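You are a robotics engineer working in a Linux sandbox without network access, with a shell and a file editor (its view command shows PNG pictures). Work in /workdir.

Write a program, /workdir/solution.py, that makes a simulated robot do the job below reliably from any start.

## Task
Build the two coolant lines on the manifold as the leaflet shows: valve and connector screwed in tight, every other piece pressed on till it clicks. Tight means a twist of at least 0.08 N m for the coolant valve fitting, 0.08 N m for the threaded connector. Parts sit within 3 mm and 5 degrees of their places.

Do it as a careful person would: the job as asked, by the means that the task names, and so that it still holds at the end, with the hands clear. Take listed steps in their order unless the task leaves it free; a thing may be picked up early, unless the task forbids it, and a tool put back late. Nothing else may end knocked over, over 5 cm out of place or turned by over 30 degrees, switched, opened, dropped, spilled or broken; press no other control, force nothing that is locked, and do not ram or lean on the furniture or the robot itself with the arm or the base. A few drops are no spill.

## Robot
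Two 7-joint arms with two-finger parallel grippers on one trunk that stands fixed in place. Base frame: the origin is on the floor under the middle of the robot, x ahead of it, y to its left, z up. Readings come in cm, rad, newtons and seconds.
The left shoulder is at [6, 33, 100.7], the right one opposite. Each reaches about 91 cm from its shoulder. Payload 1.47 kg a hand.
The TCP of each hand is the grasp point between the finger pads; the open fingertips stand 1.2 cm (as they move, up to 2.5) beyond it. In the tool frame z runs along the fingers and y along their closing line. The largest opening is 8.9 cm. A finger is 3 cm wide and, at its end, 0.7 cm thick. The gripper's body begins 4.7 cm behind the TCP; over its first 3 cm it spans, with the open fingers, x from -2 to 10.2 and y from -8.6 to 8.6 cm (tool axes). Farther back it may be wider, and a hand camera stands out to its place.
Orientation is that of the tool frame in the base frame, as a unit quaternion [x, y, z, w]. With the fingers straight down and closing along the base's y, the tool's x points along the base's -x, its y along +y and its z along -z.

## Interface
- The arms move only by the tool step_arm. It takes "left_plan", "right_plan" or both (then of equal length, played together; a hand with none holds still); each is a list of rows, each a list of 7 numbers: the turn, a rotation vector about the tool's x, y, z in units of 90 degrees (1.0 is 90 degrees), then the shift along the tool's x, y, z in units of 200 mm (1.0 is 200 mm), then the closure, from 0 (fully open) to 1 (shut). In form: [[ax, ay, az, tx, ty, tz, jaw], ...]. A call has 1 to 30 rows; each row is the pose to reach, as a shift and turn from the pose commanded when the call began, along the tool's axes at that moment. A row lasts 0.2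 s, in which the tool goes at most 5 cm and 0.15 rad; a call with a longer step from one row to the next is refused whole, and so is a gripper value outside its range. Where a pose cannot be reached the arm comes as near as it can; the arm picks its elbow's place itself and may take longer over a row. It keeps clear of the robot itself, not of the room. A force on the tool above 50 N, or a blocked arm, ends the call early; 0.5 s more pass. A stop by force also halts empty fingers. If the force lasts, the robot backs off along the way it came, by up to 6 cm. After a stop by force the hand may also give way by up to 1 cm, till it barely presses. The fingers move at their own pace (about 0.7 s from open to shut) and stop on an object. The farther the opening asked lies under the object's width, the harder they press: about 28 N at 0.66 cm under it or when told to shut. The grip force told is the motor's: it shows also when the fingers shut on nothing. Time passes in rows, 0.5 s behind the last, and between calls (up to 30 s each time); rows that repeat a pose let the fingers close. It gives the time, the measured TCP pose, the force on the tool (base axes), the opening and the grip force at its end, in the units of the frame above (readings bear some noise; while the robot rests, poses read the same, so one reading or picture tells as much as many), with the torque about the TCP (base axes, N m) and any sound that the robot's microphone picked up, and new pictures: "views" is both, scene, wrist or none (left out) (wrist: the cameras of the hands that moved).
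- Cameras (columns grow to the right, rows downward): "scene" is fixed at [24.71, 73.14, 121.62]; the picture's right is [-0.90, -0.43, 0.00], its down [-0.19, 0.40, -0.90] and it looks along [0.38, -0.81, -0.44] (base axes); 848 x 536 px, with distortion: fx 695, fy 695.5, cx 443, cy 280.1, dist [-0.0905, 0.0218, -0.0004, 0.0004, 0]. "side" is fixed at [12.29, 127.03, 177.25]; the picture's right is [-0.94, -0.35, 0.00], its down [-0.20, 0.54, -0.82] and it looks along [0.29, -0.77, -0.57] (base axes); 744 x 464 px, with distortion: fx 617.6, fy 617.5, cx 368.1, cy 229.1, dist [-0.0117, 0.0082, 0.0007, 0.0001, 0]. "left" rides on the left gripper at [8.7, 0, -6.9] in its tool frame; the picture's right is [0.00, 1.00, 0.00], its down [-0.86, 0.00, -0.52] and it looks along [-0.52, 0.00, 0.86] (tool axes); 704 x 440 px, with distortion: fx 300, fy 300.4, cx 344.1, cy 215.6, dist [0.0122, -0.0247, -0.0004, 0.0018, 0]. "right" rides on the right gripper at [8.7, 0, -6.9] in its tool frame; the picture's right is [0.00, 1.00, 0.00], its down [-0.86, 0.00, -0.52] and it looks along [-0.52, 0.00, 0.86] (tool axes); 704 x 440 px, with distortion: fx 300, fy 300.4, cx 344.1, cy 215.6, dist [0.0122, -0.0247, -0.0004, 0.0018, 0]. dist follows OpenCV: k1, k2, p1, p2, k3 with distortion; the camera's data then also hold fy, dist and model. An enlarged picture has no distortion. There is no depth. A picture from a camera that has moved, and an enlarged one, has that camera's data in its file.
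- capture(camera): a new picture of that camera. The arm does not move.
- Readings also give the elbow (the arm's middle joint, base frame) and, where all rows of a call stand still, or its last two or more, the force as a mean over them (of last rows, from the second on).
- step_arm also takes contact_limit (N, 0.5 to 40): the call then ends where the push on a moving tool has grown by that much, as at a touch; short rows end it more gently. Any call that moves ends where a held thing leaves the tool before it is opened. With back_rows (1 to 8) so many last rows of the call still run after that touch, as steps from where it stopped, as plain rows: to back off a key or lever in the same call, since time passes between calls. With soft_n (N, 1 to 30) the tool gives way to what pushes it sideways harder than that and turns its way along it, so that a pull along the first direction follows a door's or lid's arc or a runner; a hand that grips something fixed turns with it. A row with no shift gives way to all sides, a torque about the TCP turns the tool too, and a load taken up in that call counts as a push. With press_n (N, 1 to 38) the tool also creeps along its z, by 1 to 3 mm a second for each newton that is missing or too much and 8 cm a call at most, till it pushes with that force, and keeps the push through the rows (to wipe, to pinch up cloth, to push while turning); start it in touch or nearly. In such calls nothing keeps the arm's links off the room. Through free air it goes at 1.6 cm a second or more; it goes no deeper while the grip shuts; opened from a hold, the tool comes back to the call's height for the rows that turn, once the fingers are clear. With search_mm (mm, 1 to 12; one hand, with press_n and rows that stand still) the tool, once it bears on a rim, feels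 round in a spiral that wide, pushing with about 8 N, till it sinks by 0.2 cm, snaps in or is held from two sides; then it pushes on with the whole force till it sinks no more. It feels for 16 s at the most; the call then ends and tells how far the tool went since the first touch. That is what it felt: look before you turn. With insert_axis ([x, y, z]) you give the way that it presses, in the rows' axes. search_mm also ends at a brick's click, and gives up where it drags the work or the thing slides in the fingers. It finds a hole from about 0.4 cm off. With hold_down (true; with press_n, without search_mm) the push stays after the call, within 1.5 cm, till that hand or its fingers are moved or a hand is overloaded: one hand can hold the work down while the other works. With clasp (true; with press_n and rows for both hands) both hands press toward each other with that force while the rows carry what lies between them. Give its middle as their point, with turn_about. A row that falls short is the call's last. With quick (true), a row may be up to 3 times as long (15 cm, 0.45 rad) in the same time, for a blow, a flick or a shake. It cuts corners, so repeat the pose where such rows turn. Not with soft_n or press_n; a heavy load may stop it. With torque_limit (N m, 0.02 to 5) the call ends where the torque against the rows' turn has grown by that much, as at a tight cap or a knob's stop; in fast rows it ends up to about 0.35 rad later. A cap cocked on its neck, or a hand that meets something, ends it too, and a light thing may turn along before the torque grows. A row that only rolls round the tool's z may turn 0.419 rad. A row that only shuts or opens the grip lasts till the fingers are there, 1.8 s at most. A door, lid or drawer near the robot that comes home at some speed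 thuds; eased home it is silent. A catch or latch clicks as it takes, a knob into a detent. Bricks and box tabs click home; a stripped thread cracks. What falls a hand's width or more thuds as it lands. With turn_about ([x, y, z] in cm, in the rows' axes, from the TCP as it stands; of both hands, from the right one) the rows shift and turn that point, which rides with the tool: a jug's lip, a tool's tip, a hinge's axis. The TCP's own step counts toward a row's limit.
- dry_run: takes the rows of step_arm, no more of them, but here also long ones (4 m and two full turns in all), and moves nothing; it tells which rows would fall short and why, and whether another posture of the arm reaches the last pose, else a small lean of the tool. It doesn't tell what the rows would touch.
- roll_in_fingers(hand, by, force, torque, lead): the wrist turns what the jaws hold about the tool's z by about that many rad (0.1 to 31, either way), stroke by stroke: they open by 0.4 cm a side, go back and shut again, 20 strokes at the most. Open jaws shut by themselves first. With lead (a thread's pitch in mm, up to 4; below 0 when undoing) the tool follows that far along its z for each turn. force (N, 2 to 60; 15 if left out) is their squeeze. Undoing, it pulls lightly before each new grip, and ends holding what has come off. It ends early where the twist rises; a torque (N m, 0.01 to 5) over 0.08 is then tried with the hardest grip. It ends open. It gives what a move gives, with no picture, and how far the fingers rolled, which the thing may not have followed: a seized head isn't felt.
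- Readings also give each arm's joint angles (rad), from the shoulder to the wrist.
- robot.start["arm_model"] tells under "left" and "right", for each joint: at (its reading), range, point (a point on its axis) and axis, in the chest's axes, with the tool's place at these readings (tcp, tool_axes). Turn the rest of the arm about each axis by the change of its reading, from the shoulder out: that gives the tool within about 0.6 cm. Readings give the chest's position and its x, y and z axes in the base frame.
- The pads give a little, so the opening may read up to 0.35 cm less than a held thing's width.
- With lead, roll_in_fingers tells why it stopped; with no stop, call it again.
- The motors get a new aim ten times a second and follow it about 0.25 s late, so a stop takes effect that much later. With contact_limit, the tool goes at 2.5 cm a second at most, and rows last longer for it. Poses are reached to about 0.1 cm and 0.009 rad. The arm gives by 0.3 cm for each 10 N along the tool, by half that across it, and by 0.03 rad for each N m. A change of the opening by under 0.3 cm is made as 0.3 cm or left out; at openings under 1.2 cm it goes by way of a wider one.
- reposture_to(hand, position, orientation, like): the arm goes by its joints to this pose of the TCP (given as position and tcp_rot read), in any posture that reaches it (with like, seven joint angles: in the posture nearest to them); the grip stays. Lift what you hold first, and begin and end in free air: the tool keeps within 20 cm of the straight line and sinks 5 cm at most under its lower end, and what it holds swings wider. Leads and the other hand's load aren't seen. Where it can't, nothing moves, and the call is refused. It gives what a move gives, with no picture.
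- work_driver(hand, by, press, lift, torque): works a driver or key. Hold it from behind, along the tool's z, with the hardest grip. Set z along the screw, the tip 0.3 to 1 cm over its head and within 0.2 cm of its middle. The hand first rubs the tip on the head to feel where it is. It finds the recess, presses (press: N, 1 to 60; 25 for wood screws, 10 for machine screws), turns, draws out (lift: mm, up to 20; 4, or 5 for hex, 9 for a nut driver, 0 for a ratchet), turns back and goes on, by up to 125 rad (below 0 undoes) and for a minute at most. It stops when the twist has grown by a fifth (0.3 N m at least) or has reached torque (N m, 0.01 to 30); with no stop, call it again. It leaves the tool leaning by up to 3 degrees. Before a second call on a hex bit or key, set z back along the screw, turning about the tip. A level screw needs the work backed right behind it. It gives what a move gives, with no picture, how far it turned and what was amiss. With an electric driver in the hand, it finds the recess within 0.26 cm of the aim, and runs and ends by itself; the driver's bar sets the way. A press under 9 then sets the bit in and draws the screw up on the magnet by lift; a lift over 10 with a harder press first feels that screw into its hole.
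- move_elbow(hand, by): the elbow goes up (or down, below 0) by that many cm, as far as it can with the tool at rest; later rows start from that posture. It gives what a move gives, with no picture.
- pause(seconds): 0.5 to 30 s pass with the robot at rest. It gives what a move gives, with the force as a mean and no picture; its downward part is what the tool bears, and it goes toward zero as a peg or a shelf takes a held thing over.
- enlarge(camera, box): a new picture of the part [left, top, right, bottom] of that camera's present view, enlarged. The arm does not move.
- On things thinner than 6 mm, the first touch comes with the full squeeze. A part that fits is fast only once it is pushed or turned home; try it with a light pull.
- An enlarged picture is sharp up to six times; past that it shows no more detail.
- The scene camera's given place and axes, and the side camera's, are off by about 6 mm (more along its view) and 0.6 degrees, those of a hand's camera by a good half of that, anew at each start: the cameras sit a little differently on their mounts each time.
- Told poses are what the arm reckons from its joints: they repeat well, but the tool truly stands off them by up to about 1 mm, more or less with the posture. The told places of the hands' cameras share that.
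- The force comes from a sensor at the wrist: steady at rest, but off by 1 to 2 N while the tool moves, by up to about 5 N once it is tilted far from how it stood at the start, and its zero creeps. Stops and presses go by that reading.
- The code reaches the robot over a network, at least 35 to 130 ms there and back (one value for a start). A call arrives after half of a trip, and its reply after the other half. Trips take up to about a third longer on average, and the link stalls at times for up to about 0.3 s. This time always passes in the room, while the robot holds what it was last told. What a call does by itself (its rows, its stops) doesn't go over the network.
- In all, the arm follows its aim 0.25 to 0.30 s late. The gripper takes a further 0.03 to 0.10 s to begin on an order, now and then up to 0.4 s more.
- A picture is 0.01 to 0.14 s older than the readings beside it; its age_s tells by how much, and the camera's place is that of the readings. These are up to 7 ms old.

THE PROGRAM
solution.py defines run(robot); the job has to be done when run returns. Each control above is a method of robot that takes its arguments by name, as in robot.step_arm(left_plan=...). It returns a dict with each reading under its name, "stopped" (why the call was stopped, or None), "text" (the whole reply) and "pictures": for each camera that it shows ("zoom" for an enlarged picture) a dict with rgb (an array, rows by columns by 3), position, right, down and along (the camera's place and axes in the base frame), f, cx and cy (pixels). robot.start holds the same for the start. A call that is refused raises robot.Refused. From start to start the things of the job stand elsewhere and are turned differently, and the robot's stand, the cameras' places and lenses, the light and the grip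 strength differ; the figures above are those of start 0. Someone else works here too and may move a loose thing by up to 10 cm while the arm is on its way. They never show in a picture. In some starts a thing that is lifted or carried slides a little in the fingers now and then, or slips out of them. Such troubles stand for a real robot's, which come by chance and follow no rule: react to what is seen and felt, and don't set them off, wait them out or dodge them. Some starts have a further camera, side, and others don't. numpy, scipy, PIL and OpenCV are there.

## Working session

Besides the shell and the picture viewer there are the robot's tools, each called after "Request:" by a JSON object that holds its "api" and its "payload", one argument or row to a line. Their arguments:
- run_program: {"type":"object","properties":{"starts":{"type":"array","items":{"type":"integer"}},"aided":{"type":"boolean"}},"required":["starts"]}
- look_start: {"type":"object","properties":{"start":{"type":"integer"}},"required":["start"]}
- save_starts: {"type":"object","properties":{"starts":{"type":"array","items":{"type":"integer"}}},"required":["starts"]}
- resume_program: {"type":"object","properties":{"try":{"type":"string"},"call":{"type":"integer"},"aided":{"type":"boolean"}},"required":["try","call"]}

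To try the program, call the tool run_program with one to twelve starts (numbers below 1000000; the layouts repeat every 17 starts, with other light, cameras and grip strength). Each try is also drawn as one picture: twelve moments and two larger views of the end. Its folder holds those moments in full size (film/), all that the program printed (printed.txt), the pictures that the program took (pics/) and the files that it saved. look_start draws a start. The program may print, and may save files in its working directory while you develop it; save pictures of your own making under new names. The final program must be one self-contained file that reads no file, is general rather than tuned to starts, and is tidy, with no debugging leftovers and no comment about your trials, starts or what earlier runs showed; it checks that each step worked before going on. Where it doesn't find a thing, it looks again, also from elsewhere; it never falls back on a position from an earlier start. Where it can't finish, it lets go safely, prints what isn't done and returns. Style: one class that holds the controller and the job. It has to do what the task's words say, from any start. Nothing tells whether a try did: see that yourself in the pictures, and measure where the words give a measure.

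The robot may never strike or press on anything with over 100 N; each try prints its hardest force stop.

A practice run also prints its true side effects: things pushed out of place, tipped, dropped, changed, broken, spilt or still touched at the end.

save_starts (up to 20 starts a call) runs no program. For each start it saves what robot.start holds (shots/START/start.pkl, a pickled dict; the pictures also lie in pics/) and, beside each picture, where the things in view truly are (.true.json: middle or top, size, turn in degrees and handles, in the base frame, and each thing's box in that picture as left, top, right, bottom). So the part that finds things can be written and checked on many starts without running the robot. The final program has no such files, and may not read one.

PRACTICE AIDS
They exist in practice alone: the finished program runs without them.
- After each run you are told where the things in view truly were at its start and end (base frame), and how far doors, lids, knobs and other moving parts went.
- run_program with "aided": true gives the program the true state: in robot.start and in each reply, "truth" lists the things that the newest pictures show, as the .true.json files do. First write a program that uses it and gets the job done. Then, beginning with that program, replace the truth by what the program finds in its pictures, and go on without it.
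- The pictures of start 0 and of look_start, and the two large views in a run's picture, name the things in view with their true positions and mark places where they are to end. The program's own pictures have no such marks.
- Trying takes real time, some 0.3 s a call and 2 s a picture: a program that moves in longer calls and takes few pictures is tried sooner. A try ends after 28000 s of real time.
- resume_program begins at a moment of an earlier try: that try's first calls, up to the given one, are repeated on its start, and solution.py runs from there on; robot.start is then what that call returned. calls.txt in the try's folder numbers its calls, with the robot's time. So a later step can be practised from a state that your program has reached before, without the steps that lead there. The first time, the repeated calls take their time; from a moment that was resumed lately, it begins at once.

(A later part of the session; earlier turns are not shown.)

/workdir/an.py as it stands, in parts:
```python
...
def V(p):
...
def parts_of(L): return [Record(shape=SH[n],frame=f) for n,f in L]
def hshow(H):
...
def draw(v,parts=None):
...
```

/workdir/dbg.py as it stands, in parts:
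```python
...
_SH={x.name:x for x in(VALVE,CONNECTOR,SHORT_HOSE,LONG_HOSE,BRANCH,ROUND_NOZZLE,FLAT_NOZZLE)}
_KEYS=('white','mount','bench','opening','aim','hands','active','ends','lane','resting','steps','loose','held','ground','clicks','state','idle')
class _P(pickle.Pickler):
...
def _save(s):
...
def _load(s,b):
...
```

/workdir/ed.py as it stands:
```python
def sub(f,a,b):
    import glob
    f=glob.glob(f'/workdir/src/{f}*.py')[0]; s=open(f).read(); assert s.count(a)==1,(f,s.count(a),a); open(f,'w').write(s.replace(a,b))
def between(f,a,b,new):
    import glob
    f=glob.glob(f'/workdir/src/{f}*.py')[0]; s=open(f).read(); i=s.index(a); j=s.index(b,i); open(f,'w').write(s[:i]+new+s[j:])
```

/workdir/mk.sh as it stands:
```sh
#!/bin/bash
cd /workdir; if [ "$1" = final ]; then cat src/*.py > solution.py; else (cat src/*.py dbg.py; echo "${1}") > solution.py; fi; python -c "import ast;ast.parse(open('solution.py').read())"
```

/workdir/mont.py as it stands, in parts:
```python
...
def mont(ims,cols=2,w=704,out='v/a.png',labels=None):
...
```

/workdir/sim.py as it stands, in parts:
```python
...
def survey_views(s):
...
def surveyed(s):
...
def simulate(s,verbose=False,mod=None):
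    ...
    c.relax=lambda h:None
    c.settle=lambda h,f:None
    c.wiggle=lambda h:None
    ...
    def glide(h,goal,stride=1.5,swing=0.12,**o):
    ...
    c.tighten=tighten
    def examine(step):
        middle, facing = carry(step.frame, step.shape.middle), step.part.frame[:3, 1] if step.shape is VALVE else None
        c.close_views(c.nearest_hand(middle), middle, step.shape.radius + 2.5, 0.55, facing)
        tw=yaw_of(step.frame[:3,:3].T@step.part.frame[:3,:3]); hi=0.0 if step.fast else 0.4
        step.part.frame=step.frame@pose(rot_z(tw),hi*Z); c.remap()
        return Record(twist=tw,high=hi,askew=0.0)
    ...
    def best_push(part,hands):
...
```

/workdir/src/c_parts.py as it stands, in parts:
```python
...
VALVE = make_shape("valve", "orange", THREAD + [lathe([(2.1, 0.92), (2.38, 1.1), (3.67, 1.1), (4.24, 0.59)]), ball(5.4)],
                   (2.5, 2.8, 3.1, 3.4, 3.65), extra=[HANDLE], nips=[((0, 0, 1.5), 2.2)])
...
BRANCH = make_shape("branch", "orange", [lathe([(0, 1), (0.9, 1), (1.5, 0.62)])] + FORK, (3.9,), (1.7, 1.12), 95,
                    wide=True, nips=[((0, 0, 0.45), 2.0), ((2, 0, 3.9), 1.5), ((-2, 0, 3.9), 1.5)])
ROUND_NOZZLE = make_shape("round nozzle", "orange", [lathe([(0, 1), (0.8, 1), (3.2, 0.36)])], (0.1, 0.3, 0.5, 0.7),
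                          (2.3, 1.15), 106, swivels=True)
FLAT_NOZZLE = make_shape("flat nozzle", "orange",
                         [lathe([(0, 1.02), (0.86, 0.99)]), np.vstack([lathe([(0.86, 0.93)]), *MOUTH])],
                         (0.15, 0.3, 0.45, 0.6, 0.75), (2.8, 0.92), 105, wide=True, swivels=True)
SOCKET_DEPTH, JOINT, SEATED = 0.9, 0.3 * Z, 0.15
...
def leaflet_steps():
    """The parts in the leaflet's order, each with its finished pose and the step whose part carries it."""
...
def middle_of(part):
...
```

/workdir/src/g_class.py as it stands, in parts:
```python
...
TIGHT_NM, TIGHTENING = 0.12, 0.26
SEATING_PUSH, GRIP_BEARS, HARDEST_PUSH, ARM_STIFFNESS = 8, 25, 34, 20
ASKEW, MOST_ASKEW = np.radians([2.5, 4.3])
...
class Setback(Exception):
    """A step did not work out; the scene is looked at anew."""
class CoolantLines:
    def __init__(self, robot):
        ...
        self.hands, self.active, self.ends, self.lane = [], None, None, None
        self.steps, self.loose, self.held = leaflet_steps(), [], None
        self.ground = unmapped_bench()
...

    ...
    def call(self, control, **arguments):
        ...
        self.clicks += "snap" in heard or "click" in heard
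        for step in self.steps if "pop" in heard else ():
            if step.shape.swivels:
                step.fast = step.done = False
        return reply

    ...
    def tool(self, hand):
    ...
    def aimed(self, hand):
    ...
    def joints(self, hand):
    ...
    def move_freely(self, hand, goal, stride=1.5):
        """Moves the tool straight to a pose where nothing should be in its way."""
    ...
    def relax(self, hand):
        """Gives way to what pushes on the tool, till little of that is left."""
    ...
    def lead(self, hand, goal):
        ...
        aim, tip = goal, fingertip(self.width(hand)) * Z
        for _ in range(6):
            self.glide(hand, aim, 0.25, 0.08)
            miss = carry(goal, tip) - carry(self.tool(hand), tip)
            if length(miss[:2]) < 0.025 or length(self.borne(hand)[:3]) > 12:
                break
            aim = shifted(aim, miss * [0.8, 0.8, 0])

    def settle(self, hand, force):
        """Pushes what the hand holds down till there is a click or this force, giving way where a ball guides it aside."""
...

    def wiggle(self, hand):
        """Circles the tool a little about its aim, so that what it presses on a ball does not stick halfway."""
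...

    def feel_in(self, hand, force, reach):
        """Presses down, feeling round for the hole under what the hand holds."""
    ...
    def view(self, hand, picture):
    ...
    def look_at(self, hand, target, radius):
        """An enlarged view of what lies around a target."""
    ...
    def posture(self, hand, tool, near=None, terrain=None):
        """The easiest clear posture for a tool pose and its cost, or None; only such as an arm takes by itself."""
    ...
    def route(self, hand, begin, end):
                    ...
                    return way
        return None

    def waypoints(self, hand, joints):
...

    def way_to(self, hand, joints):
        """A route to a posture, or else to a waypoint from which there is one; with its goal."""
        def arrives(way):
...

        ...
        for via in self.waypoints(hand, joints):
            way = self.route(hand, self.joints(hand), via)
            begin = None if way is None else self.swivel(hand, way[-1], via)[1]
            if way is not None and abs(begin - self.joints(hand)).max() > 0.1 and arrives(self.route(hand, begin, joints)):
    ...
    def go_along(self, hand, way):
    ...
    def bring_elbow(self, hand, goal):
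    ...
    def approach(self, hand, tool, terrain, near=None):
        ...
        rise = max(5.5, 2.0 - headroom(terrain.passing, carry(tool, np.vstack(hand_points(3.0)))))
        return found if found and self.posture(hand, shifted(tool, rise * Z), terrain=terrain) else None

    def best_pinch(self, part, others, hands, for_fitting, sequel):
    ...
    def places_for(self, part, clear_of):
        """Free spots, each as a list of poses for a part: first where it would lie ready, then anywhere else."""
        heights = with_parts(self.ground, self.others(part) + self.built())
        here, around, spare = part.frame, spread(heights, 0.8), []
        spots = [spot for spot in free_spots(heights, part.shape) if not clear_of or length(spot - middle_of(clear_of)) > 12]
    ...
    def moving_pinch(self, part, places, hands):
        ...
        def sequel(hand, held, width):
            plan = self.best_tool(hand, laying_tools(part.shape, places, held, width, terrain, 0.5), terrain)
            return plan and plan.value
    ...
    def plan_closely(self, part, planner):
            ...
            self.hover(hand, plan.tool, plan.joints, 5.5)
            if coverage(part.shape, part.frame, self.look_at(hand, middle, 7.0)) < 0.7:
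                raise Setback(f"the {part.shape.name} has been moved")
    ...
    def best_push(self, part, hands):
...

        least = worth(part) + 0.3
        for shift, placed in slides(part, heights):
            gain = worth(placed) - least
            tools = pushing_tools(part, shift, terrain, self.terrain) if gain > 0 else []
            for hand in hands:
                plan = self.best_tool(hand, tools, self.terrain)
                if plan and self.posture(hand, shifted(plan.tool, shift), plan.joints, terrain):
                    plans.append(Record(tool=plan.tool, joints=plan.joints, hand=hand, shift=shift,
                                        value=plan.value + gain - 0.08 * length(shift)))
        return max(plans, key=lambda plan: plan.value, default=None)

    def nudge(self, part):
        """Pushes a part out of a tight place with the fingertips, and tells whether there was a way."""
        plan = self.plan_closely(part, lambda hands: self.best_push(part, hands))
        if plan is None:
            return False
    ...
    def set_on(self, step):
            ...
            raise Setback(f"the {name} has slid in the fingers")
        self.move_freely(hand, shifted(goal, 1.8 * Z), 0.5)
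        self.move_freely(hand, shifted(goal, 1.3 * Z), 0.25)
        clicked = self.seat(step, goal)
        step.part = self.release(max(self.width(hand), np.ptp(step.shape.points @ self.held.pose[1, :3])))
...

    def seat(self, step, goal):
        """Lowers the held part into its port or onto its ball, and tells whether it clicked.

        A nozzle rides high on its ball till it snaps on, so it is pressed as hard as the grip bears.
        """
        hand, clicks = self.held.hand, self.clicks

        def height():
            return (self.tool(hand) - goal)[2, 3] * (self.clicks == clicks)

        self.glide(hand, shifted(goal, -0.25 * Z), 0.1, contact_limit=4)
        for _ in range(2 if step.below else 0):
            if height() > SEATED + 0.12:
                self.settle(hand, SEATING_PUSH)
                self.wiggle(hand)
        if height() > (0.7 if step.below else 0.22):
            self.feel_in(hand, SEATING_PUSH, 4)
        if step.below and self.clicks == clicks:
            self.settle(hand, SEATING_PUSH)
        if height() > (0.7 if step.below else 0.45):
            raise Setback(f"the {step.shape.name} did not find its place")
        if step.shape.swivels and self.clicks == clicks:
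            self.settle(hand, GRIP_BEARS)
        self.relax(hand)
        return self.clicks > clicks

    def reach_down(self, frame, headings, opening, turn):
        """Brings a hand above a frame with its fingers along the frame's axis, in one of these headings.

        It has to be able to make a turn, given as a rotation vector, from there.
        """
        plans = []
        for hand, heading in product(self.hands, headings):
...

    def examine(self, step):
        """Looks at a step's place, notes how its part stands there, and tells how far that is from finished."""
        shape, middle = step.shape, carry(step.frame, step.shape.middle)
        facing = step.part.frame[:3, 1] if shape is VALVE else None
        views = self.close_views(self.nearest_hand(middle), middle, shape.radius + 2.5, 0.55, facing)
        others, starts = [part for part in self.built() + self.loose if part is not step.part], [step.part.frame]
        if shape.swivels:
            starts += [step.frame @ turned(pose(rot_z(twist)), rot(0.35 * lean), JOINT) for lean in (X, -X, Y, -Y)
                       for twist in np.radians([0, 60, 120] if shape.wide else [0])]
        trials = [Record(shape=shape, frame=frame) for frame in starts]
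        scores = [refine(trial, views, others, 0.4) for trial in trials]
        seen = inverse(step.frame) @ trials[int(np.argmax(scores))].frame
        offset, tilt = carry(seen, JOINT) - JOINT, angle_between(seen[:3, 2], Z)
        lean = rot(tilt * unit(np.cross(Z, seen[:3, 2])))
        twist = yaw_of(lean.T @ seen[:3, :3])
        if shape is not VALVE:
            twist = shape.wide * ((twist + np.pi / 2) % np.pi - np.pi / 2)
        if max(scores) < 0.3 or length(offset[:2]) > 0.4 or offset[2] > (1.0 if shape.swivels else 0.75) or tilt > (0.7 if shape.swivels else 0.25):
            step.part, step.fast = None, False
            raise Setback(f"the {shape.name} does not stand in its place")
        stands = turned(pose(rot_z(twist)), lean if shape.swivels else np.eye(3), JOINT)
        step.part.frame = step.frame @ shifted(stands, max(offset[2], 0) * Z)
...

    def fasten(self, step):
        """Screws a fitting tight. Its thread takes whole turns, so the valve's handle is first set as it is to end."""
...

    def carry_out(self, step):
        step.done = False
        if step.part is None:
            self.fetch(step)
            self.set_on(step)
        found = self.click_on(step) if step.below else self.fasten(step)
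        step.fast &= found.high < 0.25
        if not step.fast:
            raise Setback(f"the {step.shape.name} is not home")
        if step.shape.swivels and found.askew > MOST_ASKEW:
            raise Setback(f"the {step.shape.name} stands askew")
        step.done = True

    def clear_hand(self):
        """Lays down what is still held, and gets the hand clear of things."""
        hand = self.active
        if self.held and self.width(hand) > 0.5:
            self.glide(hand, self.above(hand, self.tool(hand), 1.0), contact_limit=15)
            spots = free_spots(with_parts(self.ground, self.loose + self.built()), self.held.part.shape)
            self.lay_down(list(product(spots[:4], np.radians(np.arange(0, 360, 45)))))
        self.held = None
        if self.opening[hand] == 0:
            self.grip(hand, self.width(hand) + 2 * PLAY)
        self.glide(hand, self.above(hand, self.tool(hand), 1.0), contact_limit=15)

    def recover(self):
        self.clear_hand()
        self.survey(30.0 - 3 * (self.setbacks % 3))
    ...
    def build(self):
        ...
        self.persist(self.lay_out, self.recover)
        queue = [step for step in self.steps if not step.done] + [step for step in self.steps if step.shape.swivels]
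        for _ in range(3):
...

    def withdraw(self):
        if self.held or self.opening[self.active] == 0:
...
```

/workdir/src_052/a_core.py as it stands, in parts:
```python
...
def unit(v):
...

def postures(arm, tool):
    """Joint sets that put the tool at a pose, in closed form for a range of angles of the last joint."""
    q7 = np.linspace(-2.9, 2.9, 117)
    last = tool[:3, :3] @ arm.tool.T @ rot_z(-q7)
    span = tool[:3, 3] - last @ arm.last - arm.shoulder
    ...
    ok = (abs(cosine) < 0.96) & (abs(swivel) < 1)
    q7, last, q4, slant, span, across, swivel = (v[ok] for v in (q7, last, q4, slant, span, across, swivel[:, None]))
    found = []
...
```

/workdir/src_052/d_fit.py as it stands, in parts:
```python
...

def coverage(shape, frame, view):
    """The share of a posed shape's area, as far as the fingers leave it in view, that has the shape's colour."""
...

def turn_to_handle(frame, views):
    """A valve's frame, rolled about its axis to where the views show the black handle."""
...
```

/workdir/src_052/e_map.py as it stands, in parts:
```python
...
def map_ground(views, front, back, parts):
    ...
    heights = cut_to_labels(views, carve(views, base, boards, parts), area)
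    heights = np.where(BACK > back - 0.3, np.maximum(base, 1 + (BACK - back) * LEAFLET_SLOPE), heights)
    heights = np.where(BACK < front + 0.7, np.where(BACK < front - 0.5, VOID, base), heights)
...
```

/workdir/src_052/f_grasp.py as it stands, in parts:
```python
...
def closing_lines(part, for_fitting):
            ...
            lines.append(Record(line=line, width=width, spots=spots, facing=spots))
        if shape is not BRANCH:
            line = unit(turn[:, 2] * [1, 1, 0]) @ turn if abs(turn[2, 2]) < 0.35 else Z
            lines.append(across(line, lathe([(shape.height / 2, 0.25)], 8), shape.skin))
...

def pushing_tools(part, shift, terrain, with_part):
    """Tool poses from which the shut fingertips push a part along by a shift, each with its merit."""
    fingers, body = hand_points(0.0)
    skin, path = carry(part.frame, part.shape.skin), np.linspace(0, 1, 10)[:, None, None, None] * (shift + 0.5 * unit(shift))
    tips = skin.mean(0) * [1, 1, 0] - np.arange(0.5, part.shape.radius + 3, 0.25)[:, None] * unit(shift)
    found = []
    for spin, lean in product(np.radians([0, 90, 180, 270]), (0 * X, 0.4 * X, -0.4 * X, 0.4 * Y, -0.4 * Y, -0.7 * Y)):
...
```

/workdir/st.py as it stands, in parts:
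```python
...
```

```bash
cd /workdir && cat > /tmp/e.py <<'EOF'
from ed import *
sub('f','        if shape is not BRANCH:\n            line','        if shape is not BRANCH and not shape.swivels:\n            line')
# denser postures
sub('a','''def postures(arm, tool):
    """Joint sets that put the tool at a pose, in closed form for a range of angles of the last joint."""
    q7 = np.linspace(-2.9, 2.9, 117)
''','''def postures(arm, tool, finer=None):
    """Joint sets that put the tool at a pose, in closed form for a range of angles of the last joint."""
    q7 = np.linspace(-2.9, 2.9, 117) if finer is None else finer
''')
sub('a','''    q7, last, q4, slant, span, across, swivel = (''','''    if finer is None and 0 < ok.sum() < 30:
        return postures(arm, tool, (q7[ok, None] + [-0.025, -0.0125, 0, 0.0125]).ravel())
    q7, last, q4, slant, span, across, swivel = (''')
sub('g','''        return found if found and self.posture(hand, shifted(tool, rise * Z), terrain=terrain) else None
''','''        raised = found and self.posture(hand, shifted(tool, rise * Z), found.joints, terrain)
        return found if raised and abs(raised.joints - found.joints)[5:].max() < 1.5 else None
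''')
sub('g','''    def way_to(self, hand, joints):
        """A route to a posture, or else to a waypoint from which there is one; with its goal."""''','''    def way_to(self, hand, joints, tried):
        """A route to a posture, or else to a waypoint not yet tried from which there is one; with its goal."""''')
sub('g','''            way = self.route(hand, self.joints(hand), via)
''','''            way = None if any(abs(via - old).max() < 0.2 for old in tried) else self.route(hand, self.joints(hand), via)
''')
sub('g','''        for _ in range(6):
            way, goal = self.way_to(hand, joints)
            if self.go_along(hand, way):
                self.bring_elbow(hand, goal)
''','''        tried = []
        for _ in range(7):
            way, goal = self.way_to(hand, joints, tried)
            if self.go_along(hand, way):
                self.bring_elbow(hand, goal)
                tried.append(goal)
''')
between('d','def coverage','def turn_to_handle','''def coverage(shape, frame, view, heights=None):
    """The share of a posed shape's area that has its colour, as far as the fingers and a map leave it in view."""
    area = (silhouette(shape, project(view, carry(frame, shape.points)), view.open.shape) > 0) & view.open
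    if heights is not None:
        spots = on_level(view, np.argwhere(area)[:, None, ::-1], carry(frame, shape.middle)[2])
        area[area] = headroom(heights, spots + np.linspace(0.04, 0.6, 30)[:, None] * (view.eye - spots)) > 0
    return paint(view, shape.colour).mask[area].mean() if area.sum() > 50 else 1.0


''')
sub('g','''            if coverage(part.shape, part.frame, self.look_at(hand, middle, 7.0)) < 0.7:''','''            heights = with_parts(self.ground, self.others(part) + self.built())
            if coverage(part.shape, part.frame, self.look_at(hand, middle, 7.0), heights) < 0.7:''')
# seating
between('g','    def settle(','    def wiggle','''    def settle(self, hand, force, lowest):
        """Pushes a held part down till a click, this force or this height, giving way where a ball guides it aside."""
        clicks = self.clicks
        for _ in range(32):
            borne = self.borne(hand)[:3]
            if self.clicks > clicks or borne[2] > force or self.tool(hand)[2, 3] < lowest:
                break
            aside = np.clip(borne * [0.8, 0.8, 0] / ARM_STIFFNESS, -0.15, 0.15)
            self.glide(hand, shifted(self.aimed(hand), aside - 0.13 * Z), 0.1)

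''')
between('g','    def seat(','    def reach_down','''    def seat(self, step, goal):
        """Lowers the held part into its port or onto its ball, and tells whether it clicked.

        A nozzle rides high on its ball till it snaps on, so it is pressed as hard as the grip bears. The pads that
        hold the flat one rub on the bead below, and would pull the hose off if they were drawn back shut.
        """
        hand, clicks = self.held.hand, self.clicks

        def height():
            return (self.tool(hand) - goal)[2, 3] * (self.clicks == clicks)

        def press(force):
            if step.below and self.clicks == clicks:
                self.settle(hand, force, goal[2, 3] - 0.4)

        self.glide(hand, shifted(goal, -0.25 * Z), 0.1, contact_limit=4)
        if step.shape is not FLAT_NOZZLE:
            for _ in range(2):
                if step.below and height() > SEATED + 0.12:
                    press(SEATING_PUSH)
                    self.wiggle(hand)
            if height() > (0.7 if step.below else 0.22):
                self.feel_in(hand, SEATING_PUSH, 4)
            press(SEATING_PUSH)
            if height() > (0.7 if step.below else 0.45):
                raise Setback(f"the {step.shape.name} did not find its place")
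        if step.shape.swivels:
            press(GRIP_BEARS + PADS_RUB * (step.shape is FLAT_NOZZLE))
        self.relax(hand)
        return self.clicks > clicks

''')
sub('g','SEATING_PUSH, GRIP_BEARS, HARDEST_PUSH, ARM_STIFFNESS = 8, 25, 34, 20','SEATING_PUSH, GRIP_BEARS, PADS_RUB, HARDEST_PUSH, ARM_STIFFNESS = 8, 25, 6, 34, 20')
sub('g','''        self.move_freely(hand, shifted(goal, 1.8 * Z), 0.5)
        self.move_freely(hand, shifted(goal, 1.3 * Z), 0.25)
''','''        clear = 1.9 if step.shape is FLAT_NOZZLE else 1.3
        self.move_freely(hand, shifted(goal, (clear + 0.5) * Z), 0.5)
        self.move_freely(hand, shifted(goal, clear * Z), 0.25)
''')
# pops
sub('g','''        for step in self.steps if "pop" in heard else ():
            if step.shape.swivels:
                step.fast = step.done = False
''','''        doubtful = self.step if "pop" in heard else None
        while doubtful and doubtful.below:
            doubtful.fast = doubtful.done = False
            doubtful = doubtful.below
''')
sub('g','self.steps, self.loose, self.held = leaflet_steps(), [], None','self.steps, self.step, self.loose, self.held = leaflet_steps(), None, [], None')
between('g','    def examine(','        shape, middle = step.shape','''    def measure(self, step, steepness):
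        """Looks at a step's place, notes how its part stands there and tells how far that is from finished, or None."""
''')
sub('g','shape.radius + 2.5, 0.55, facing)','shape.radius + 2.5, steepness, facing)')
sub('g','''            step.part, step.fast = None, False
            raise Setback(f"the {shape.name} does not stand in its place")
''','''            return None
''')
sub('g','''    def fasten(self, step):''','''    def examine(self, step):
        found = self.measure(step, 0.55) or self.measure(step, 0.85)
        if found is None:
            self.forget(step)
            raise Setback(f"the {step.shape.name} does not stand in its place")
        return found

    def carried_by(self, step):
        return [above for above in self.steps if above.below is step and above.part]

    def forget(self, step):
        step.part, step.fast, step.done = None, False, False
        for above in self.carried_by(step):
            self.forget(above)

    def fasten(self, step):''')
between('g','    def carry_out(','    def clear_hand','''    def carry_out(self, step):
        self.step = step
        if step.part is None:
            self.fetch(step)
            self.set_on(step)
        if self.carried_by(step):  # It is pressed home through the part that it carries.
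            self.examine(step)
        else:
            found = self.click_on(step) if step.below else self.fasten(step)
            step.fast &= found.high < 0.25
            if not step.fast:
                raise Setback(f"the {step.shape.name} is not home")
            if step.shape.swivels and found.askew > MOST_ASKEW:
                raise Setback(f"the {step.shape.name} stands askew")
        step.done = True

    def work_up_to(self, step):
        """Carries out a step, after any earlier one that has come undone."""
        step.done = False
        for _ in range(len(self.steps) + 2):
            undone = [other for other in self.steps[:self.steps.index(step) + 1] if not other.done]
            if not undone:
                return
            self.carry_out(undone[0])
        raise Setback("the line keeps coming apart")

''')
between('g','        queue = [step','    def withdraw','''        for step in [step for step in self.steps if not step.done] + [step for step in self.steps if step.shape.swivels]:
            if not self.persist(lambda: self.work_up_to(step), self.recover):
                return

''')
EOF
PYTHONPATH=. python /tmp/e.py && sed -i 's/c.settle=lambda h,f:None/c.settle=lambda *a:None/' sim.py && ./mk.sh && python t32.py | awk 'NR>4' | cut -c1-60 | head -30 && python - <<'EOF'
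import sys; sys.path.insert(0,'/workdir')
from st import *
L=log(53,4); P=L['pics']
for i in(83,84,85):
    p=P[i]; v=V(p); parts=parts_of(p['parts']); q=[x for x in parts if x.shape is VALVE][0]
    print(coverage(VALVE,q.frame,v,with_parts(L['snaps'][2][0],[x for x in parts if x is not q])))
EOF
```

```text
0.89223224
0.93077385
0.88964564Traceback (most recent call last):
  File "/workdir/t32.py", line 6, in <module>
    print(len(tools),plan.tool,plan.joints,c.hand_room(hand,plan.tool))
                     ^^^^^^^^^
AttributeError: 'NoneType' object has no attribute 'tool'
```

```bash
cd /workdir && export OMP_NUM_THREADS=1 OPENBLAS_NUM_THREADS=1; timeout 575 python sim.py '[4,6,7,9,5,8,10,3]' 2>&1 | cut -c1-330
```

```text
 4 BAD rows2378 cpu55 y-39.5 lane-40.2 mv:bra mv:rou push:rou[-8.  0.] mv:con mv:val mv:sho VAL CON SHO !the hand was held up on its way. !the arm did not get through: it fell short. !the arm did not get through: it fell short.
 6 BAD rows3363 cpu92 y-41.0 lane-40.2 push:bra[ 1. -2.] mv:bra push:fla[-2.  2.] mv:rou mv:rou VAL CON SHO mv:bra mv:bra BRA ROU ROU LON !the fingers cannot get at the flat nozzle. !the fingers cannot get at the flat nozzle. !the fingers cannot get at the flat nozzle.
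 7 BAD rows2196 cpu51 y-40.6 lane-40.2 mv:bra mv:rou mv:con mv:sho VAL CON SHO !the hand was held up on its way. !the arm did not get through: it fell short. !the arm did not get through: it fell short.
 9 OK  rows3494 cpu53 y-39.9 lane-40.2 mv:rou mv:rou mv:con mv:bra VAL CON SHO BRA ROU ROU LON FLA ROU ROU FLA
 5 OK  rows3680 cpu82 y-38.6 lane-40.2 mv:bra mv:fla mv:val mv:lon mv:rou push:con[8. 0.] mv:con VAL CON SHO BRA ROU ROU LON FLA ROU ROU FLA
 8 BAD rows2527 cpu52 y-32.2 lane-40.2 mv:val mv:rou mv:fla push:rou[0. 5.] VAL CON SHO BRA ROU !the fingers cannot get at the round nozzle. !the fingers cannot get at the round nozzle. !the fingers cannot get at the round nozzle.
10 BAD rows1599 cpu98 y-38.0 lane-41.2 push:bra[-3. -7.] mv:val mv:con mv:lon VAL CON SHO !the fingers cannot get at the branch. !the fingers cannot get at the branch. !the fingers cannot get at the branch.
 3 OK  rows3477 cpu46 y-31.3 lane-40.2 push:fla[2. 5.] mv:fla mv:val VAL CON SHO BRA ROU ROU LON FLA ROU ROU FLA
```

```bash
cd /workdir && export OMP_NUM_THREADS=1 OPENBLAS_NUM_THREADS=1; cat > t34.py <<'EOF'
import sim,sys,traceback,an
from sim import *
np.set_printoptions(precision=2,suppress=True,linewidth=200)
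def mod(c):
    hist=[]
    rr=c.rows
    def rows(h,st,**o):
        r=rr(h,st,**o); hist.append(f"{traceback.extract_stack()[-2].name}/{traceback.extract_stack()[-3].name}/{traceback.extract_stack()[-4].name} p{c.tool(h)[:3,3]} z{c.tool(h)[:3,2]} q{c.joints(h)}"); return r
    c.rows=rows
    co=c.carry_out
    def carry_out(st):
        try: co(st)
        except Setback:
            print('\n'.join(hist[-7:])); print([f.name for f in traceback.extract_tb(sys.exc_info()[2])]); print(c.held and c.held.pose); an.ATTEMPTS=1; sys.exit()
    c.carry_out=carry_out
print(simulate(int(sys.argv[1]),False,mod)[0])
EOF
(python t34.py 4 > /tmp/o4 & python t34.py 7 > /tmp/o7; wait; cat /tmp/o4 /tmp/o7); grep -n "class Mock2" -A28 dev.py
```

```text
glide/glide/lead p[ 8.05 -2.38 14.59] z[ 0.33 -0.4  -0.85] q[ 0.64  1.66 -1.93  1.44 -1.85 -1.56  2.95]
glide/glide/lead p[ 6.09 -1.52 17.34] z[ 0.44 -0.5  -0.74] q[ 0.74  1.74 -2.03  1.46 -1.94 -1.56  2.95]
glide/glide/lead p[ 7.91  6.98 20.7 ] z[ 0.66 -0.52 -0.54] q[ 0.64  1.72 -2.19  0.96 -1.99 -1.56  2.95]
glide/glide/lead p[ 3.17 -2.04 61.56] z[ 0.59 -0.75  0.3 ] q[ 0.38  1.37 -2.95  0.65 -2.29 -1.56  2.95]
glide/glide/lead p[-6.82 -3.77 68.66] z[ 0.37 -0.82  0.44] q[ 0.46  1.3  -2.95  0.65 -2.63 -1.56  2.95]
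glide/glide/move_freely p[-7.03 -9.17 71.98] z[ 0.36 -0.87  0.34] q[ 0.43  1.18 -2.95  0.65 -2.59 -1.56  2.95]
glide/glide/move_freely p[-7.03 -9.17 71.98] z[ 0.36 -0.87  0.34] q[ 0.43  1.18 -2.95  0.65 -2.59 -1.56  2.95]
['carry_out', 'carry_out', 'click_on', 'press_on', 'let_go_of_top', 'rise', 'move_freely']
None
glide/glide/lead p[ 8.06 -2.36 14.57] z[ 0.33 -0.4  -0.85] q[ 0.64  1.67 -1.93  1.44 -1.85 -1.56  2.95]
glide/glide/lead p[ 6.13 -1.48 17.32] z[ 0.44 -0.5  -0.74] q[ 0.74  1.74 -2.03  1.46 -1.93 -1.56  2.95]
glide/glide/lead p[ 7.99  7.33 20.62] z[ 0.67 -0.51 -0.54] q[ 0.63  1.72 -2.2   0.93 -1.99 -1.56  2.95]
glide/glide/lead p[ 2.86 -2.17 61.91] z[ 0.58 -0.75  0.3 ] q[ 0.38  1.37 -2.95  0.65 -2.3  -1.56  2.95]
glide/glide/lead p[-6.45 -3.73 68.46] z[ 0.38 -0.82  0.44] q[ 0.46  1.31 -2.95  0.65 -2.62 -1.56  2.95]
glide/glide/move_freely p[-6.66 -9.09 71.79] z[ 0.36 -0.87  0.34] q[ 0.43  1.19 -2.95  0.65 -2.59 -1.56  2.95]
glide/glide/move_freely p[-6.66 -9.09 71.79] z[ 0.36 -0.87  0.34] q[ 0.43  1.19 -2.95  0.65 -2.59 -1.56  2.95]
['carry_out', 'carry_out', 'click_on', 'press_on', 'let_go_of_top', 'rise', 'move_freely']
None
16:class Mock2(Mock):
17-    """min-norm arm"""
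18-    def bind(s,c): s.c=c; s.rows=0; s.el=[]
19-    def reply(s,h,q):
20-        G=s.G; T=G['forward'](s.arms[h],q)[0]
21-        return {'stopped':None,'text':'',h+'_position':T[:3,3],h+'_tcp_rot':G['Rotation'].from_matrix(T[:3,:3]).as_quat(),h+'_joint angles':q}
22-    def step_arm(s,**k):
23-        G=s.G; h='left' if 'left_plan' in k else 'right'; R=np.array(k[h+'_plan']); s.rows+=len(R); s.n+=1
24-        T=s.c.aim[h]@G['pose'](G['rot'](R[:,:3]*np.pi/2),R[:,3:6]*20); A=np.concatenate([s.c.aim[h][None],T]); d,a=G['apart'](A[:-1],A[1:]); assert d.max()<5 and a.max()<0.15 and len(R)<=30,(d.max(),a.max())
25-        return s.reply(h,_follow(G,s.arms[h],s.c.joints(h),np.concatenate([T,T[-1:]]))[-1])
26-    def move_elbow(s,hand,by):
27-        G=s.G; arm=s.arms[hand]; q=s.c.joints(hand); T=G['forward'](arm,q)[0]; z=lambda q:G['forward'](arm,q)[1][...,0,2]; goal=z(q)+by; s.el.append(round(by,1))
28-        for _ in range(100):
29-            g=(z(q+1e-4*np.eye(7))-z(q)); n=_follow(G,arm,q+0.05*np.sign(by)*g/np.linalg.norm(g),[T])[-1]-q
30-            p=_follow(G,arm,q+0.03*n/np.linalg.norm(n),[T])[-1]
31-            if (z(p)-z(q))*by<=0 or (goal-z(q))*by<=0: break
32-            q=p
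33-        return s.reply(hand,q)
34-def _follow(G,arm,q,T):
35-    for t in T: q=G['steer'](arm,q[None],t[None],4)[0]
36-    return [q]
```

```bash
cd /workdir && export OMP_NUM_THREADS=1 OPENBLAS_NUM_THREADS=1; python - <<'EOF'
from ed import *
sub('g','if length(miss[:2]) < 0.025 or length(self.borne(hand)[:3]) > 12:','if not 0.025 < length(miss[:2]) < 1.0 or length(self.borne(hand)[:3]) > 12:')
s=open('sim.py').read()
s=s.replace("hi=0.0 if step.fast else 0.4","hi=0.0 if step.fast else 0.4\n        if step.shape is not VALVE: tw=step.shape.wide*((tw+np.pi/2)%np.pi-np.pi/2)")
open('sim.py','w').write(s)
EOF
cat > t35.py <<'EOF'
import sim,sys,traceback,an
from sim import *
np.set_printoptions(precision=2,suppress=True,linewidth=200)
s=int(sys.argv[1]); txt,c=simulate(s,False); print(txt)
H=with_parts(c.ground,c.loose+c.built()); im=cv2.resize(hshow(H),None,fx=2.4,fy=2.4,interpolation=cv2.INTER_NEAREST); cv2.imwrite(f'/tmp/h{s}.png',im[:,200:-200])
for p in c.loose: print(p.shape.name,middle_of(p),p.frame[:3,2],c.ease(p,c.others(p)),c.ease(p,[]))
EOF
(python t35.py 8 > /tmp/o4 & python t35.py 10 > /tmp/o7; wait; cat /tmp/o4 /tmp/o7 | cut -c1-200); python -c "
import cv2,numpy as np
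cv2.imwrite('v/a.png',np.vstack([cv2.imread('/tmp/h8.png'),cv2.imread('/tmp/h10.png')]))"
```

```text
 8 BAD rows2331 cpu49 y-32.2 lane-40.2 mv:val mv:rou mv:fla push:rou[0. 5.] VAL CON SHO BRA ROU !the fingers cannot get at the round nozzle. !the fingers cannot get at the round nozzle. !the fingers c
round nozzle [ 18.05 -11.15   0.84] [-0.29  0.94 -0.18] -inf -inf
long hose [ 7.97 -7.12  1.15] [0.97 0.23 0.01] 2.2543101799504117 2.2543101799504117
flat nozzle [  9.2  -20.4    1.81] [ 0.97 -0.   -0.26] 2.5194305745404186 2.5194305745404186
10 BAD rows1486 cpu107 y-36.7 lane-41.2 push:bra[-3. -7.] mv:val mv:con mv:lon VAL CON SHO !the fingers cannot get at the branch. !the fingers cannot get at the branch. !the fingers cannot get at the 
branch [12.55  8.9   1.14] [-0.97 -0.23  0.06] 1.4782744932479226 1.4782744932479226
flat nozzle [ 12.41 -17.62   1.01] [-0.84  0.49 -0.24] 2.30167062268825 2.30167062268825
round nozzle [-9.17  4.28  0.84] [-0.67 -0.68 -0.29] 2.69 2.69
round nozzle [ 11.29 -24.05   1.05] [-0.54 -0.79 -0.27] 2.6658770483143632 2.6658770483143632
long hose [-6.8  23.8   0.98] [1. 0. 0.] 3.163923101204883 3.163923101204883
```

View /workdir/v/a.png

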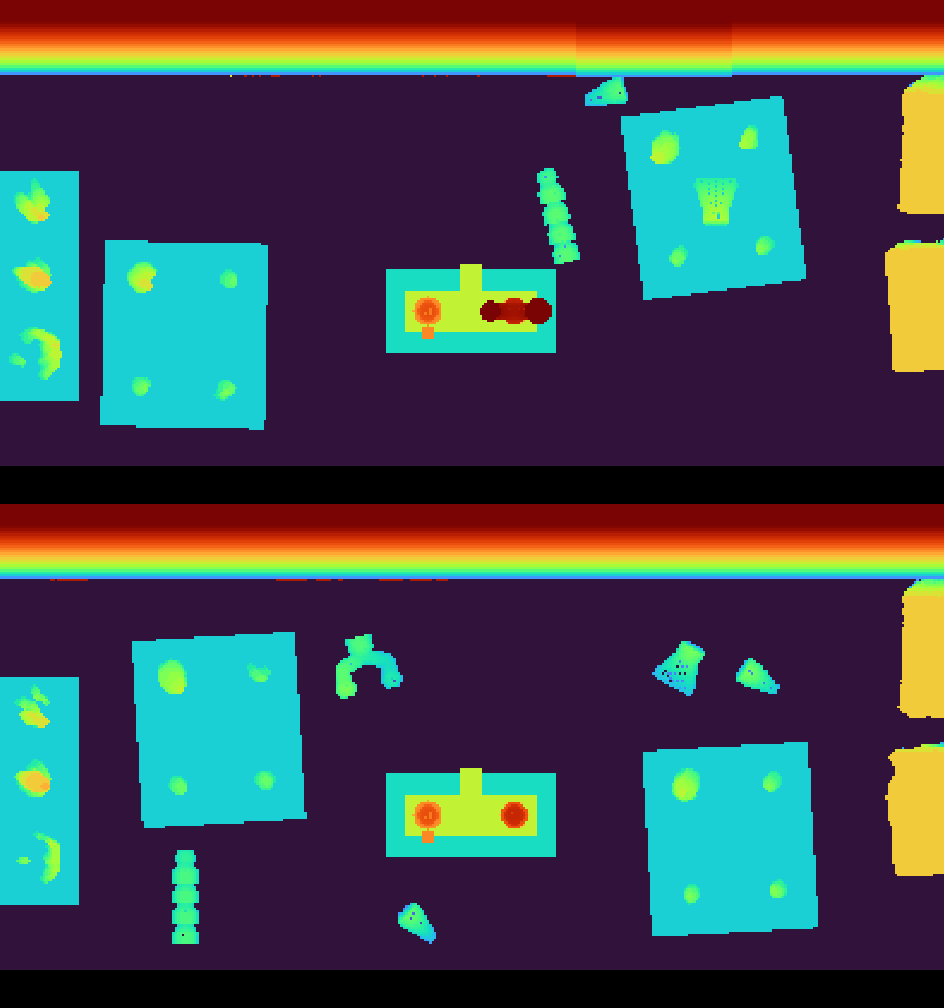

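```bash
cd /workdir && export OMP_NUM_THREADS=1 OPENBLAS_NUM_THREADS=1; python - <<'EOF'
from ed import *
between('f','        if shape is not BRANCH and not shape.swivels:','    return [entry for entry','''        if shape is not BRANCH and abs(turn[2, 2]) < 0.35:
            lines.append(across(unit(turn[:, 2] * [1, 1, 0]) @ turn, np.zeros((1, 3)), shape.skin))
            lines[-1].facing = np.array([shape.height * Z + 0.28 * turn[2]])
''')
EOF
cat >> t35.py <<'EOF'
import pickle; 
from st import _save
open(f'/tmp/c{s}.pkl','wb').write(_save(c))
EOF
(python t35.py 8 > /tmp/o4 & python t35.py 10 > /tmp/o7; wait; cat /tmp/o4 /tmp/o7 | cut -c1-200)
```

```text
 8 BAD rows2333 cpu47 y-32.2 lane-40.2 mv:val mv:rou mv:fla push:rou[0. 5.] VAL CON SHO BRA ROU !the fingers cannot get at the round nozzle. !the fingers cannot get at the round nozzle. !the fingers c
round nozzle [ 18.05 -11.15   0.84] [-0.29  0.94 -0.18] -inf -inf
long hose [ 7.97 -7.12  1.15] [0.97 0.23 0.01] 2.2543101799504117 2.2543101799504117
flat nozzle [  9.2  -20.4    1.81] [ 0.97 -0.   -0.26] 2.5194305745404186 2.5194305745404186
10 BAD rows1507 cpu99 y-40.6 lane-41.2 push:bra[-3. -7.] mv:val push:con[ 3. -7.] mv:lon VAL CON SHO !the fingers cannot get at the branch. !the fingers cannot get at the branch. !the fingers cannot g
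branch [12.55  8.9   1.14] [-0.97 -0.23  0.06] 1.4782744932479226 1.4782744932479226
flat nozzle [ 12.41 -17.62   1.01] [-0.84  0.49 -0.24] 2.30167062268825 2.30167062268825
round nozzle [-9.17  4.28  0.84] [-0.67 -0.68 -0.29] 2.69 2.69
round nozzle [ 11.29 -24.05   1.05] [-0.54 -0.79 -0.27] 2.6658770483143632 2.6658770483143632
long hose [ 7.2  20.6   1.98] [1. 0. 0.] 3.1430264266442185 3.1430264266442185
```

```bash
cd /workdir && export OMP_NUM_THREADS=1 OPENBLAS_NUM_THREADS=1; cat > t36.py <<'EOF'
import sim
from sim import *
from st import _load
np.set_printoptions(precision=2,suppress=True,linewidth=200)
c=surveyed(8); 
p=[p for p in c.loose if p.shape is ROUND_NOZZLE and p.frame[0,3]>15][0]; print(p.frame, free_depth(survey_views(8))[1][0,150:260:10])
ims=[]
for v in survey_views(8):
    u=project(v,middle_of(p)).astype(int); h,w=v.open.shape
    if 60<u[0]<w-60 and 40<u[1]<h-40 and v.open[u[1],u[0]]:
        im=draw(v,[p]); 
        for x in(18,19,20): cv2.polylines(im,[project(v,np.array([(x,-30,0),(x,-21,0)])).astype(np.int32)],False,(0,0,255))
        ims.append(im[max(0,u[1]-110):u[1]+110,max(0,u[0]-170):u[0]+170])
mont(ims[:3],3,450)
c=surveyed(10); _load(c,open('/tmp/c10.pkl','rb').read()); b=[p for p in c.loose if p.shape is BRANCH][0]
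print(b.frame); T=c.terrain_with(c.others(b)+c.built())
O=pinches(b,T,False); print(len(O),sorted({(round(o.width,1)) for o in O}),max(o.merit for o in O))
for i,pl in enumerate(c.places_for(b,None)):
    print(pl[0][0],len(pl),c.moving_pinch(b,pl,c.hands))
    if i>2: break
EOF
python t36.py
```

```text
[[ -0.95  -0.09  -0.29  18.52]
 [ -0.3    0.16   0.94 -17.65]
 [ -0.04   0.98  -0.18   1.19]
 [  0.     0.     0.     1.  ]] [20.  20.  20.  19.8 19.8 19.8 19.8 19.8 19.8 20.  20. ]
[[ 0.21  0.11 -0.97 14.74]
 [-0.95 -0.21 -0.23  9.41]
 [-0.23  0.97  0.06  1.  ]
 [ 0.    0.    0.    1.  ]]
9 [1.5, 2.0] 2.171183412910376
[-6.6 15.4  0. ] 8 None
[-6.8 19.4  0. ] 8 None
[ -2.2 -21.8   1. ] 7 None
[ -2.6 -17.8   1. ] 1 None
```

View /workdir/v/a.png

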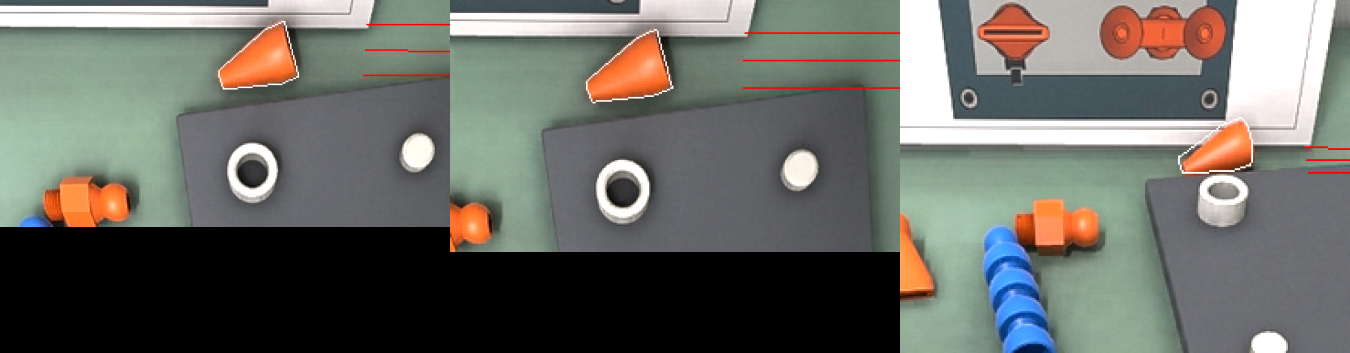

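```bash
cd /workdir && export OMP_NUM_THREADS=1 OPENBLAS_NUM_THREADS=1; cat > t37.py <<'EOF'
import sim
from sim import *
from st import _load
np.set_printoptions(precision=2,suppress=True,linewidth=200)
c=surveyed(10); _load(c,open('/tmp/c10.pkl','rb').read()); b=[p for p in c.loose if p.shape is BRANCH][0]
T=c.terrain_with(c.others(b)+c.built())
O=pinches(b,T,False); pl=next(c.places_for(b,None))
for o in O:
    held=inverse(o.tool)@b.frame
    L=laying_tools(b.shape,pl,held,o.width,T,5)
    print(o.width,round(o.merit,2),o.tool[:3,2],[bool(c.approach(h,o.tool,T)) for h in c.hands],[round((-m)/2,2) for t,m in L][:1],[bool(c.best_tool(h,L,T)) for h in c.hands])
print(c.best_push(b,c.hands))
EOF
python t37.py
```

```text
2.0 1.27 [ 0.12  0.26 -0.96] [False, False] [0.0] [True, True]
1.5 1.2 [ 0.29  0.29 -0.91] [False, True] [np.float64(0.9)] [True, True]
1.5 1.48 [ 0.29  0.29 -0.91] [False, True] [np.float64(0.85)] [True, True]
1.5 1.73 [-0.05  0.23 -0.97] [False, False] [np.float64(0.93)] [True, True]
1.5 1.6 [-0.22  0.19 -0.96] [False, False] [np.float64(0.51)] [False, True]
1.5 2.17 [-0.05  0.23 -0.97] [False, False] [np.float64(0.88)] [True, True]
1.5 2.17 [-0.22  0.19 -0.96] [False, False] [np.float64(0.47)] [False, True]
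1.5 2.17 [-0.05  0.23 -0.97] [False, False] [np.float64(0.83)] [True, True]
1.5 2.17 [-0.22  0.19 -0.96] [False, False] [np.float64(0.42)] [False, True]
None
```

```bash
cd /workdir && export OMP_NUM_THREADS=1 OPENBLAS_NUM_THREADS=1; python - <<'EOF'
from ed import *
sub('e','np.where(BACK > back - 0.3, np.maximum(base, 1 + (BACK - back) * LEAFLET_SLOPE), heights)','np.where(BACK > back - 0.3, np.maximum(base, 0.4 + (BACK - back) * LEAFLET_SLOPE), heights)')
sub('g','laying_tools(part.shape, places, held, width, terrain, 0.5)','laying_tools(part.shape, places, held, width, terrain, 1.2)')
sub('f','''def pushing_tools(part, shift, terrain, with_part):
    """Tool poses from which the shut fingertips push a part along by a shift, each with its merit."""''','''def pushing_tools(part, shift, aside, terrain, with_part):
    """Tool poses from which the shut fingertips, this far aside of its middle, push a part along; with their merit."""''')
sub('f','''    tips = skin.mean(0) * [1, 1, 0] - np.arange(0.5, part.shape.radius + 3, 0.25)[:, None] * unit(shift)
''','''    tips = (skin.mean(0) * [1, 1, 0] + aside * np.cross(Z, unit(shift))
            - np.arange(0.5, part.shape.radius + 3, 0.25)[:, None] * unit(shift))
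''')
between('g','        least = worth(part) + 0.3','    def nudge','''        least = worth(part) + 0.3
        gains = [(shift, worth(placed) - least) for shift, placed in slides(part, heights)]
        for aside in (0, 0.6, 1.2, 1.8, 2.4):
            for (shift, gain), side in product(gains, {aside, -aside}):
                tools = pushing_tools(part, shift, side, terrain, self.terrain) if gain > 0 else []
                for hand in hands:
                    plan = self.best_tool(hand, tools, self.terrain)
                    if plan and self.posture(hand, shifted(plan.tool, shift), plan.joints, terrain):
                        plans.append(Record(tool=plan.tool, joints=plan.joints, hand=hand, shift=shift,
                                            value=plan.value + gain - 0.08 * length(shift)))
            if plans:
                return max(plans, key=lambda plan: plan.value)
        return None

''')
EOF
python sim.py 'list(range(17))' x | cut -c1-50; (python t35.py 8 > /tmp/o4 & python t35.py 10 > /tmp/o7; wait; cat /tmp/o4 /tmp/o7 | cut -c1-200)
```

```text
[(0, 8, array([-53.,  75.]), np.float64(-12.6)), (
 8 OK  rows3506 cpu60 y-32.2 lane-40.2 mv:val mv:rou mv:fla push:rou[0. 5.] push:rou[-3.  7.] mv:rou VAL CON SHO BRA ROU ROU LON FLA ROU ROU FLA
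10 OK  rows3243 cpu80 y-41.4 lane-41.2 push:bra[-3. -7.] mv:bra mv:val push:con[ 3. -7.] mv:lon VAL CON SHO BRA ROU ROU LON FLA ROU ROU FLA
```

```bash
cd /workdir && export OMP_NUM_THREADS=1 OPENBLAS_NUM_THREADS=1; timeout 1200 python sim.py '[4,6,7,9,5,3,0,1,2,11,12,13,14,15,16]' 2>&1 | sed 's/VAL CON SHO BRA ROU ROU LON FLA ROU ROU FLA/ALL/' | cut -c1-300
```

```text
 4 OK  rows3212 cpu52 y-40.2 lane-40.2 mv:bra mv:rou mv:rou mv:con mv:val ALL
 6 OK  rows3320 cpu66 y-40.7 lane-40.2 push:bra[ 1. -2.] mv:bra mv:fla mv:rou mv:rou VAL CON SHO mv:bra BRA ROU ROU LON FLA ROU ROU FLA
 7 OK  rows2996 cpu50 y-35.6 lane-40.2 mv:bra mv:rou mv:con push:sho[-8.  0.] ALL
 9 OK  rows3075 cpu48 y-39.7 lane-40.2 mv:rou mv:rou mv:con mv:bra ALL
 5 OK  rows3291 cpu78 y-38.5 lane-40.2 mv:bra mv:fla mv:val mv:lon mv:rou push:con[8. 0.] mv:con ALL
 3 OK  rows3223 cpu48 y-31.3 lane-40.2 push:fla[2. 5.] mv:fla mv:val ALL
 0 OK  rows3119 cpu67 y-40.6 lane-40.2 mv:bra mv:fla mv:rou mv:sho mv:con ALL
 1 OK  rows3175 cpu71 y-41.7 lane-41.2 mv:bra mv:fla mv:rou mv:rou mv:sho ALL
 2 OK  rows2789 cpu41 y-38.7 lane-40.2 mv:bra mv:con ALL
11 OK  rows3478 cpu56 y-36.7 lane-40.2 mv:fla mv:val mv:rou mv:rou mv:con ALL
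12 OK  rows3328 cpu61 y-31.2 lane-40.2 mv:bra mv:val mv:fla mv:rou mv:rou mv:con ALL
13 OK  rows3220 cpu63 y-36.2 lane-40.2 mv:bra mv:fla mv:rou mv:rou mv:val mv:con ALL
14 OK  rows3277 cpu83 y-41.0 lane-40.2 mv:bra mv:fla mv:rou mv:rou mv:con ALL
15 OK  rows3526 cpu97 y-40.8 lane-40.2 mv:bra mv:val mv:rou mv:rou mv:fla mv:lon VAL CON SHO BRA ROU ROU LON mv:fla FLA ROU ROU FLA
16 OK  rows3154 cpu69 y-41.2 lane-40.2 mv:bra mv:fla mv:rou mv:con mv:rou mv:sho ALL
```

```bash
cd /workdir && sed -i "s/_KEYS=('white'/_KEYS=('step','white'/" dbg.py && ./mk.sh 'TRIES=4' && cp -r src src_054
```

```text
(no output)
```

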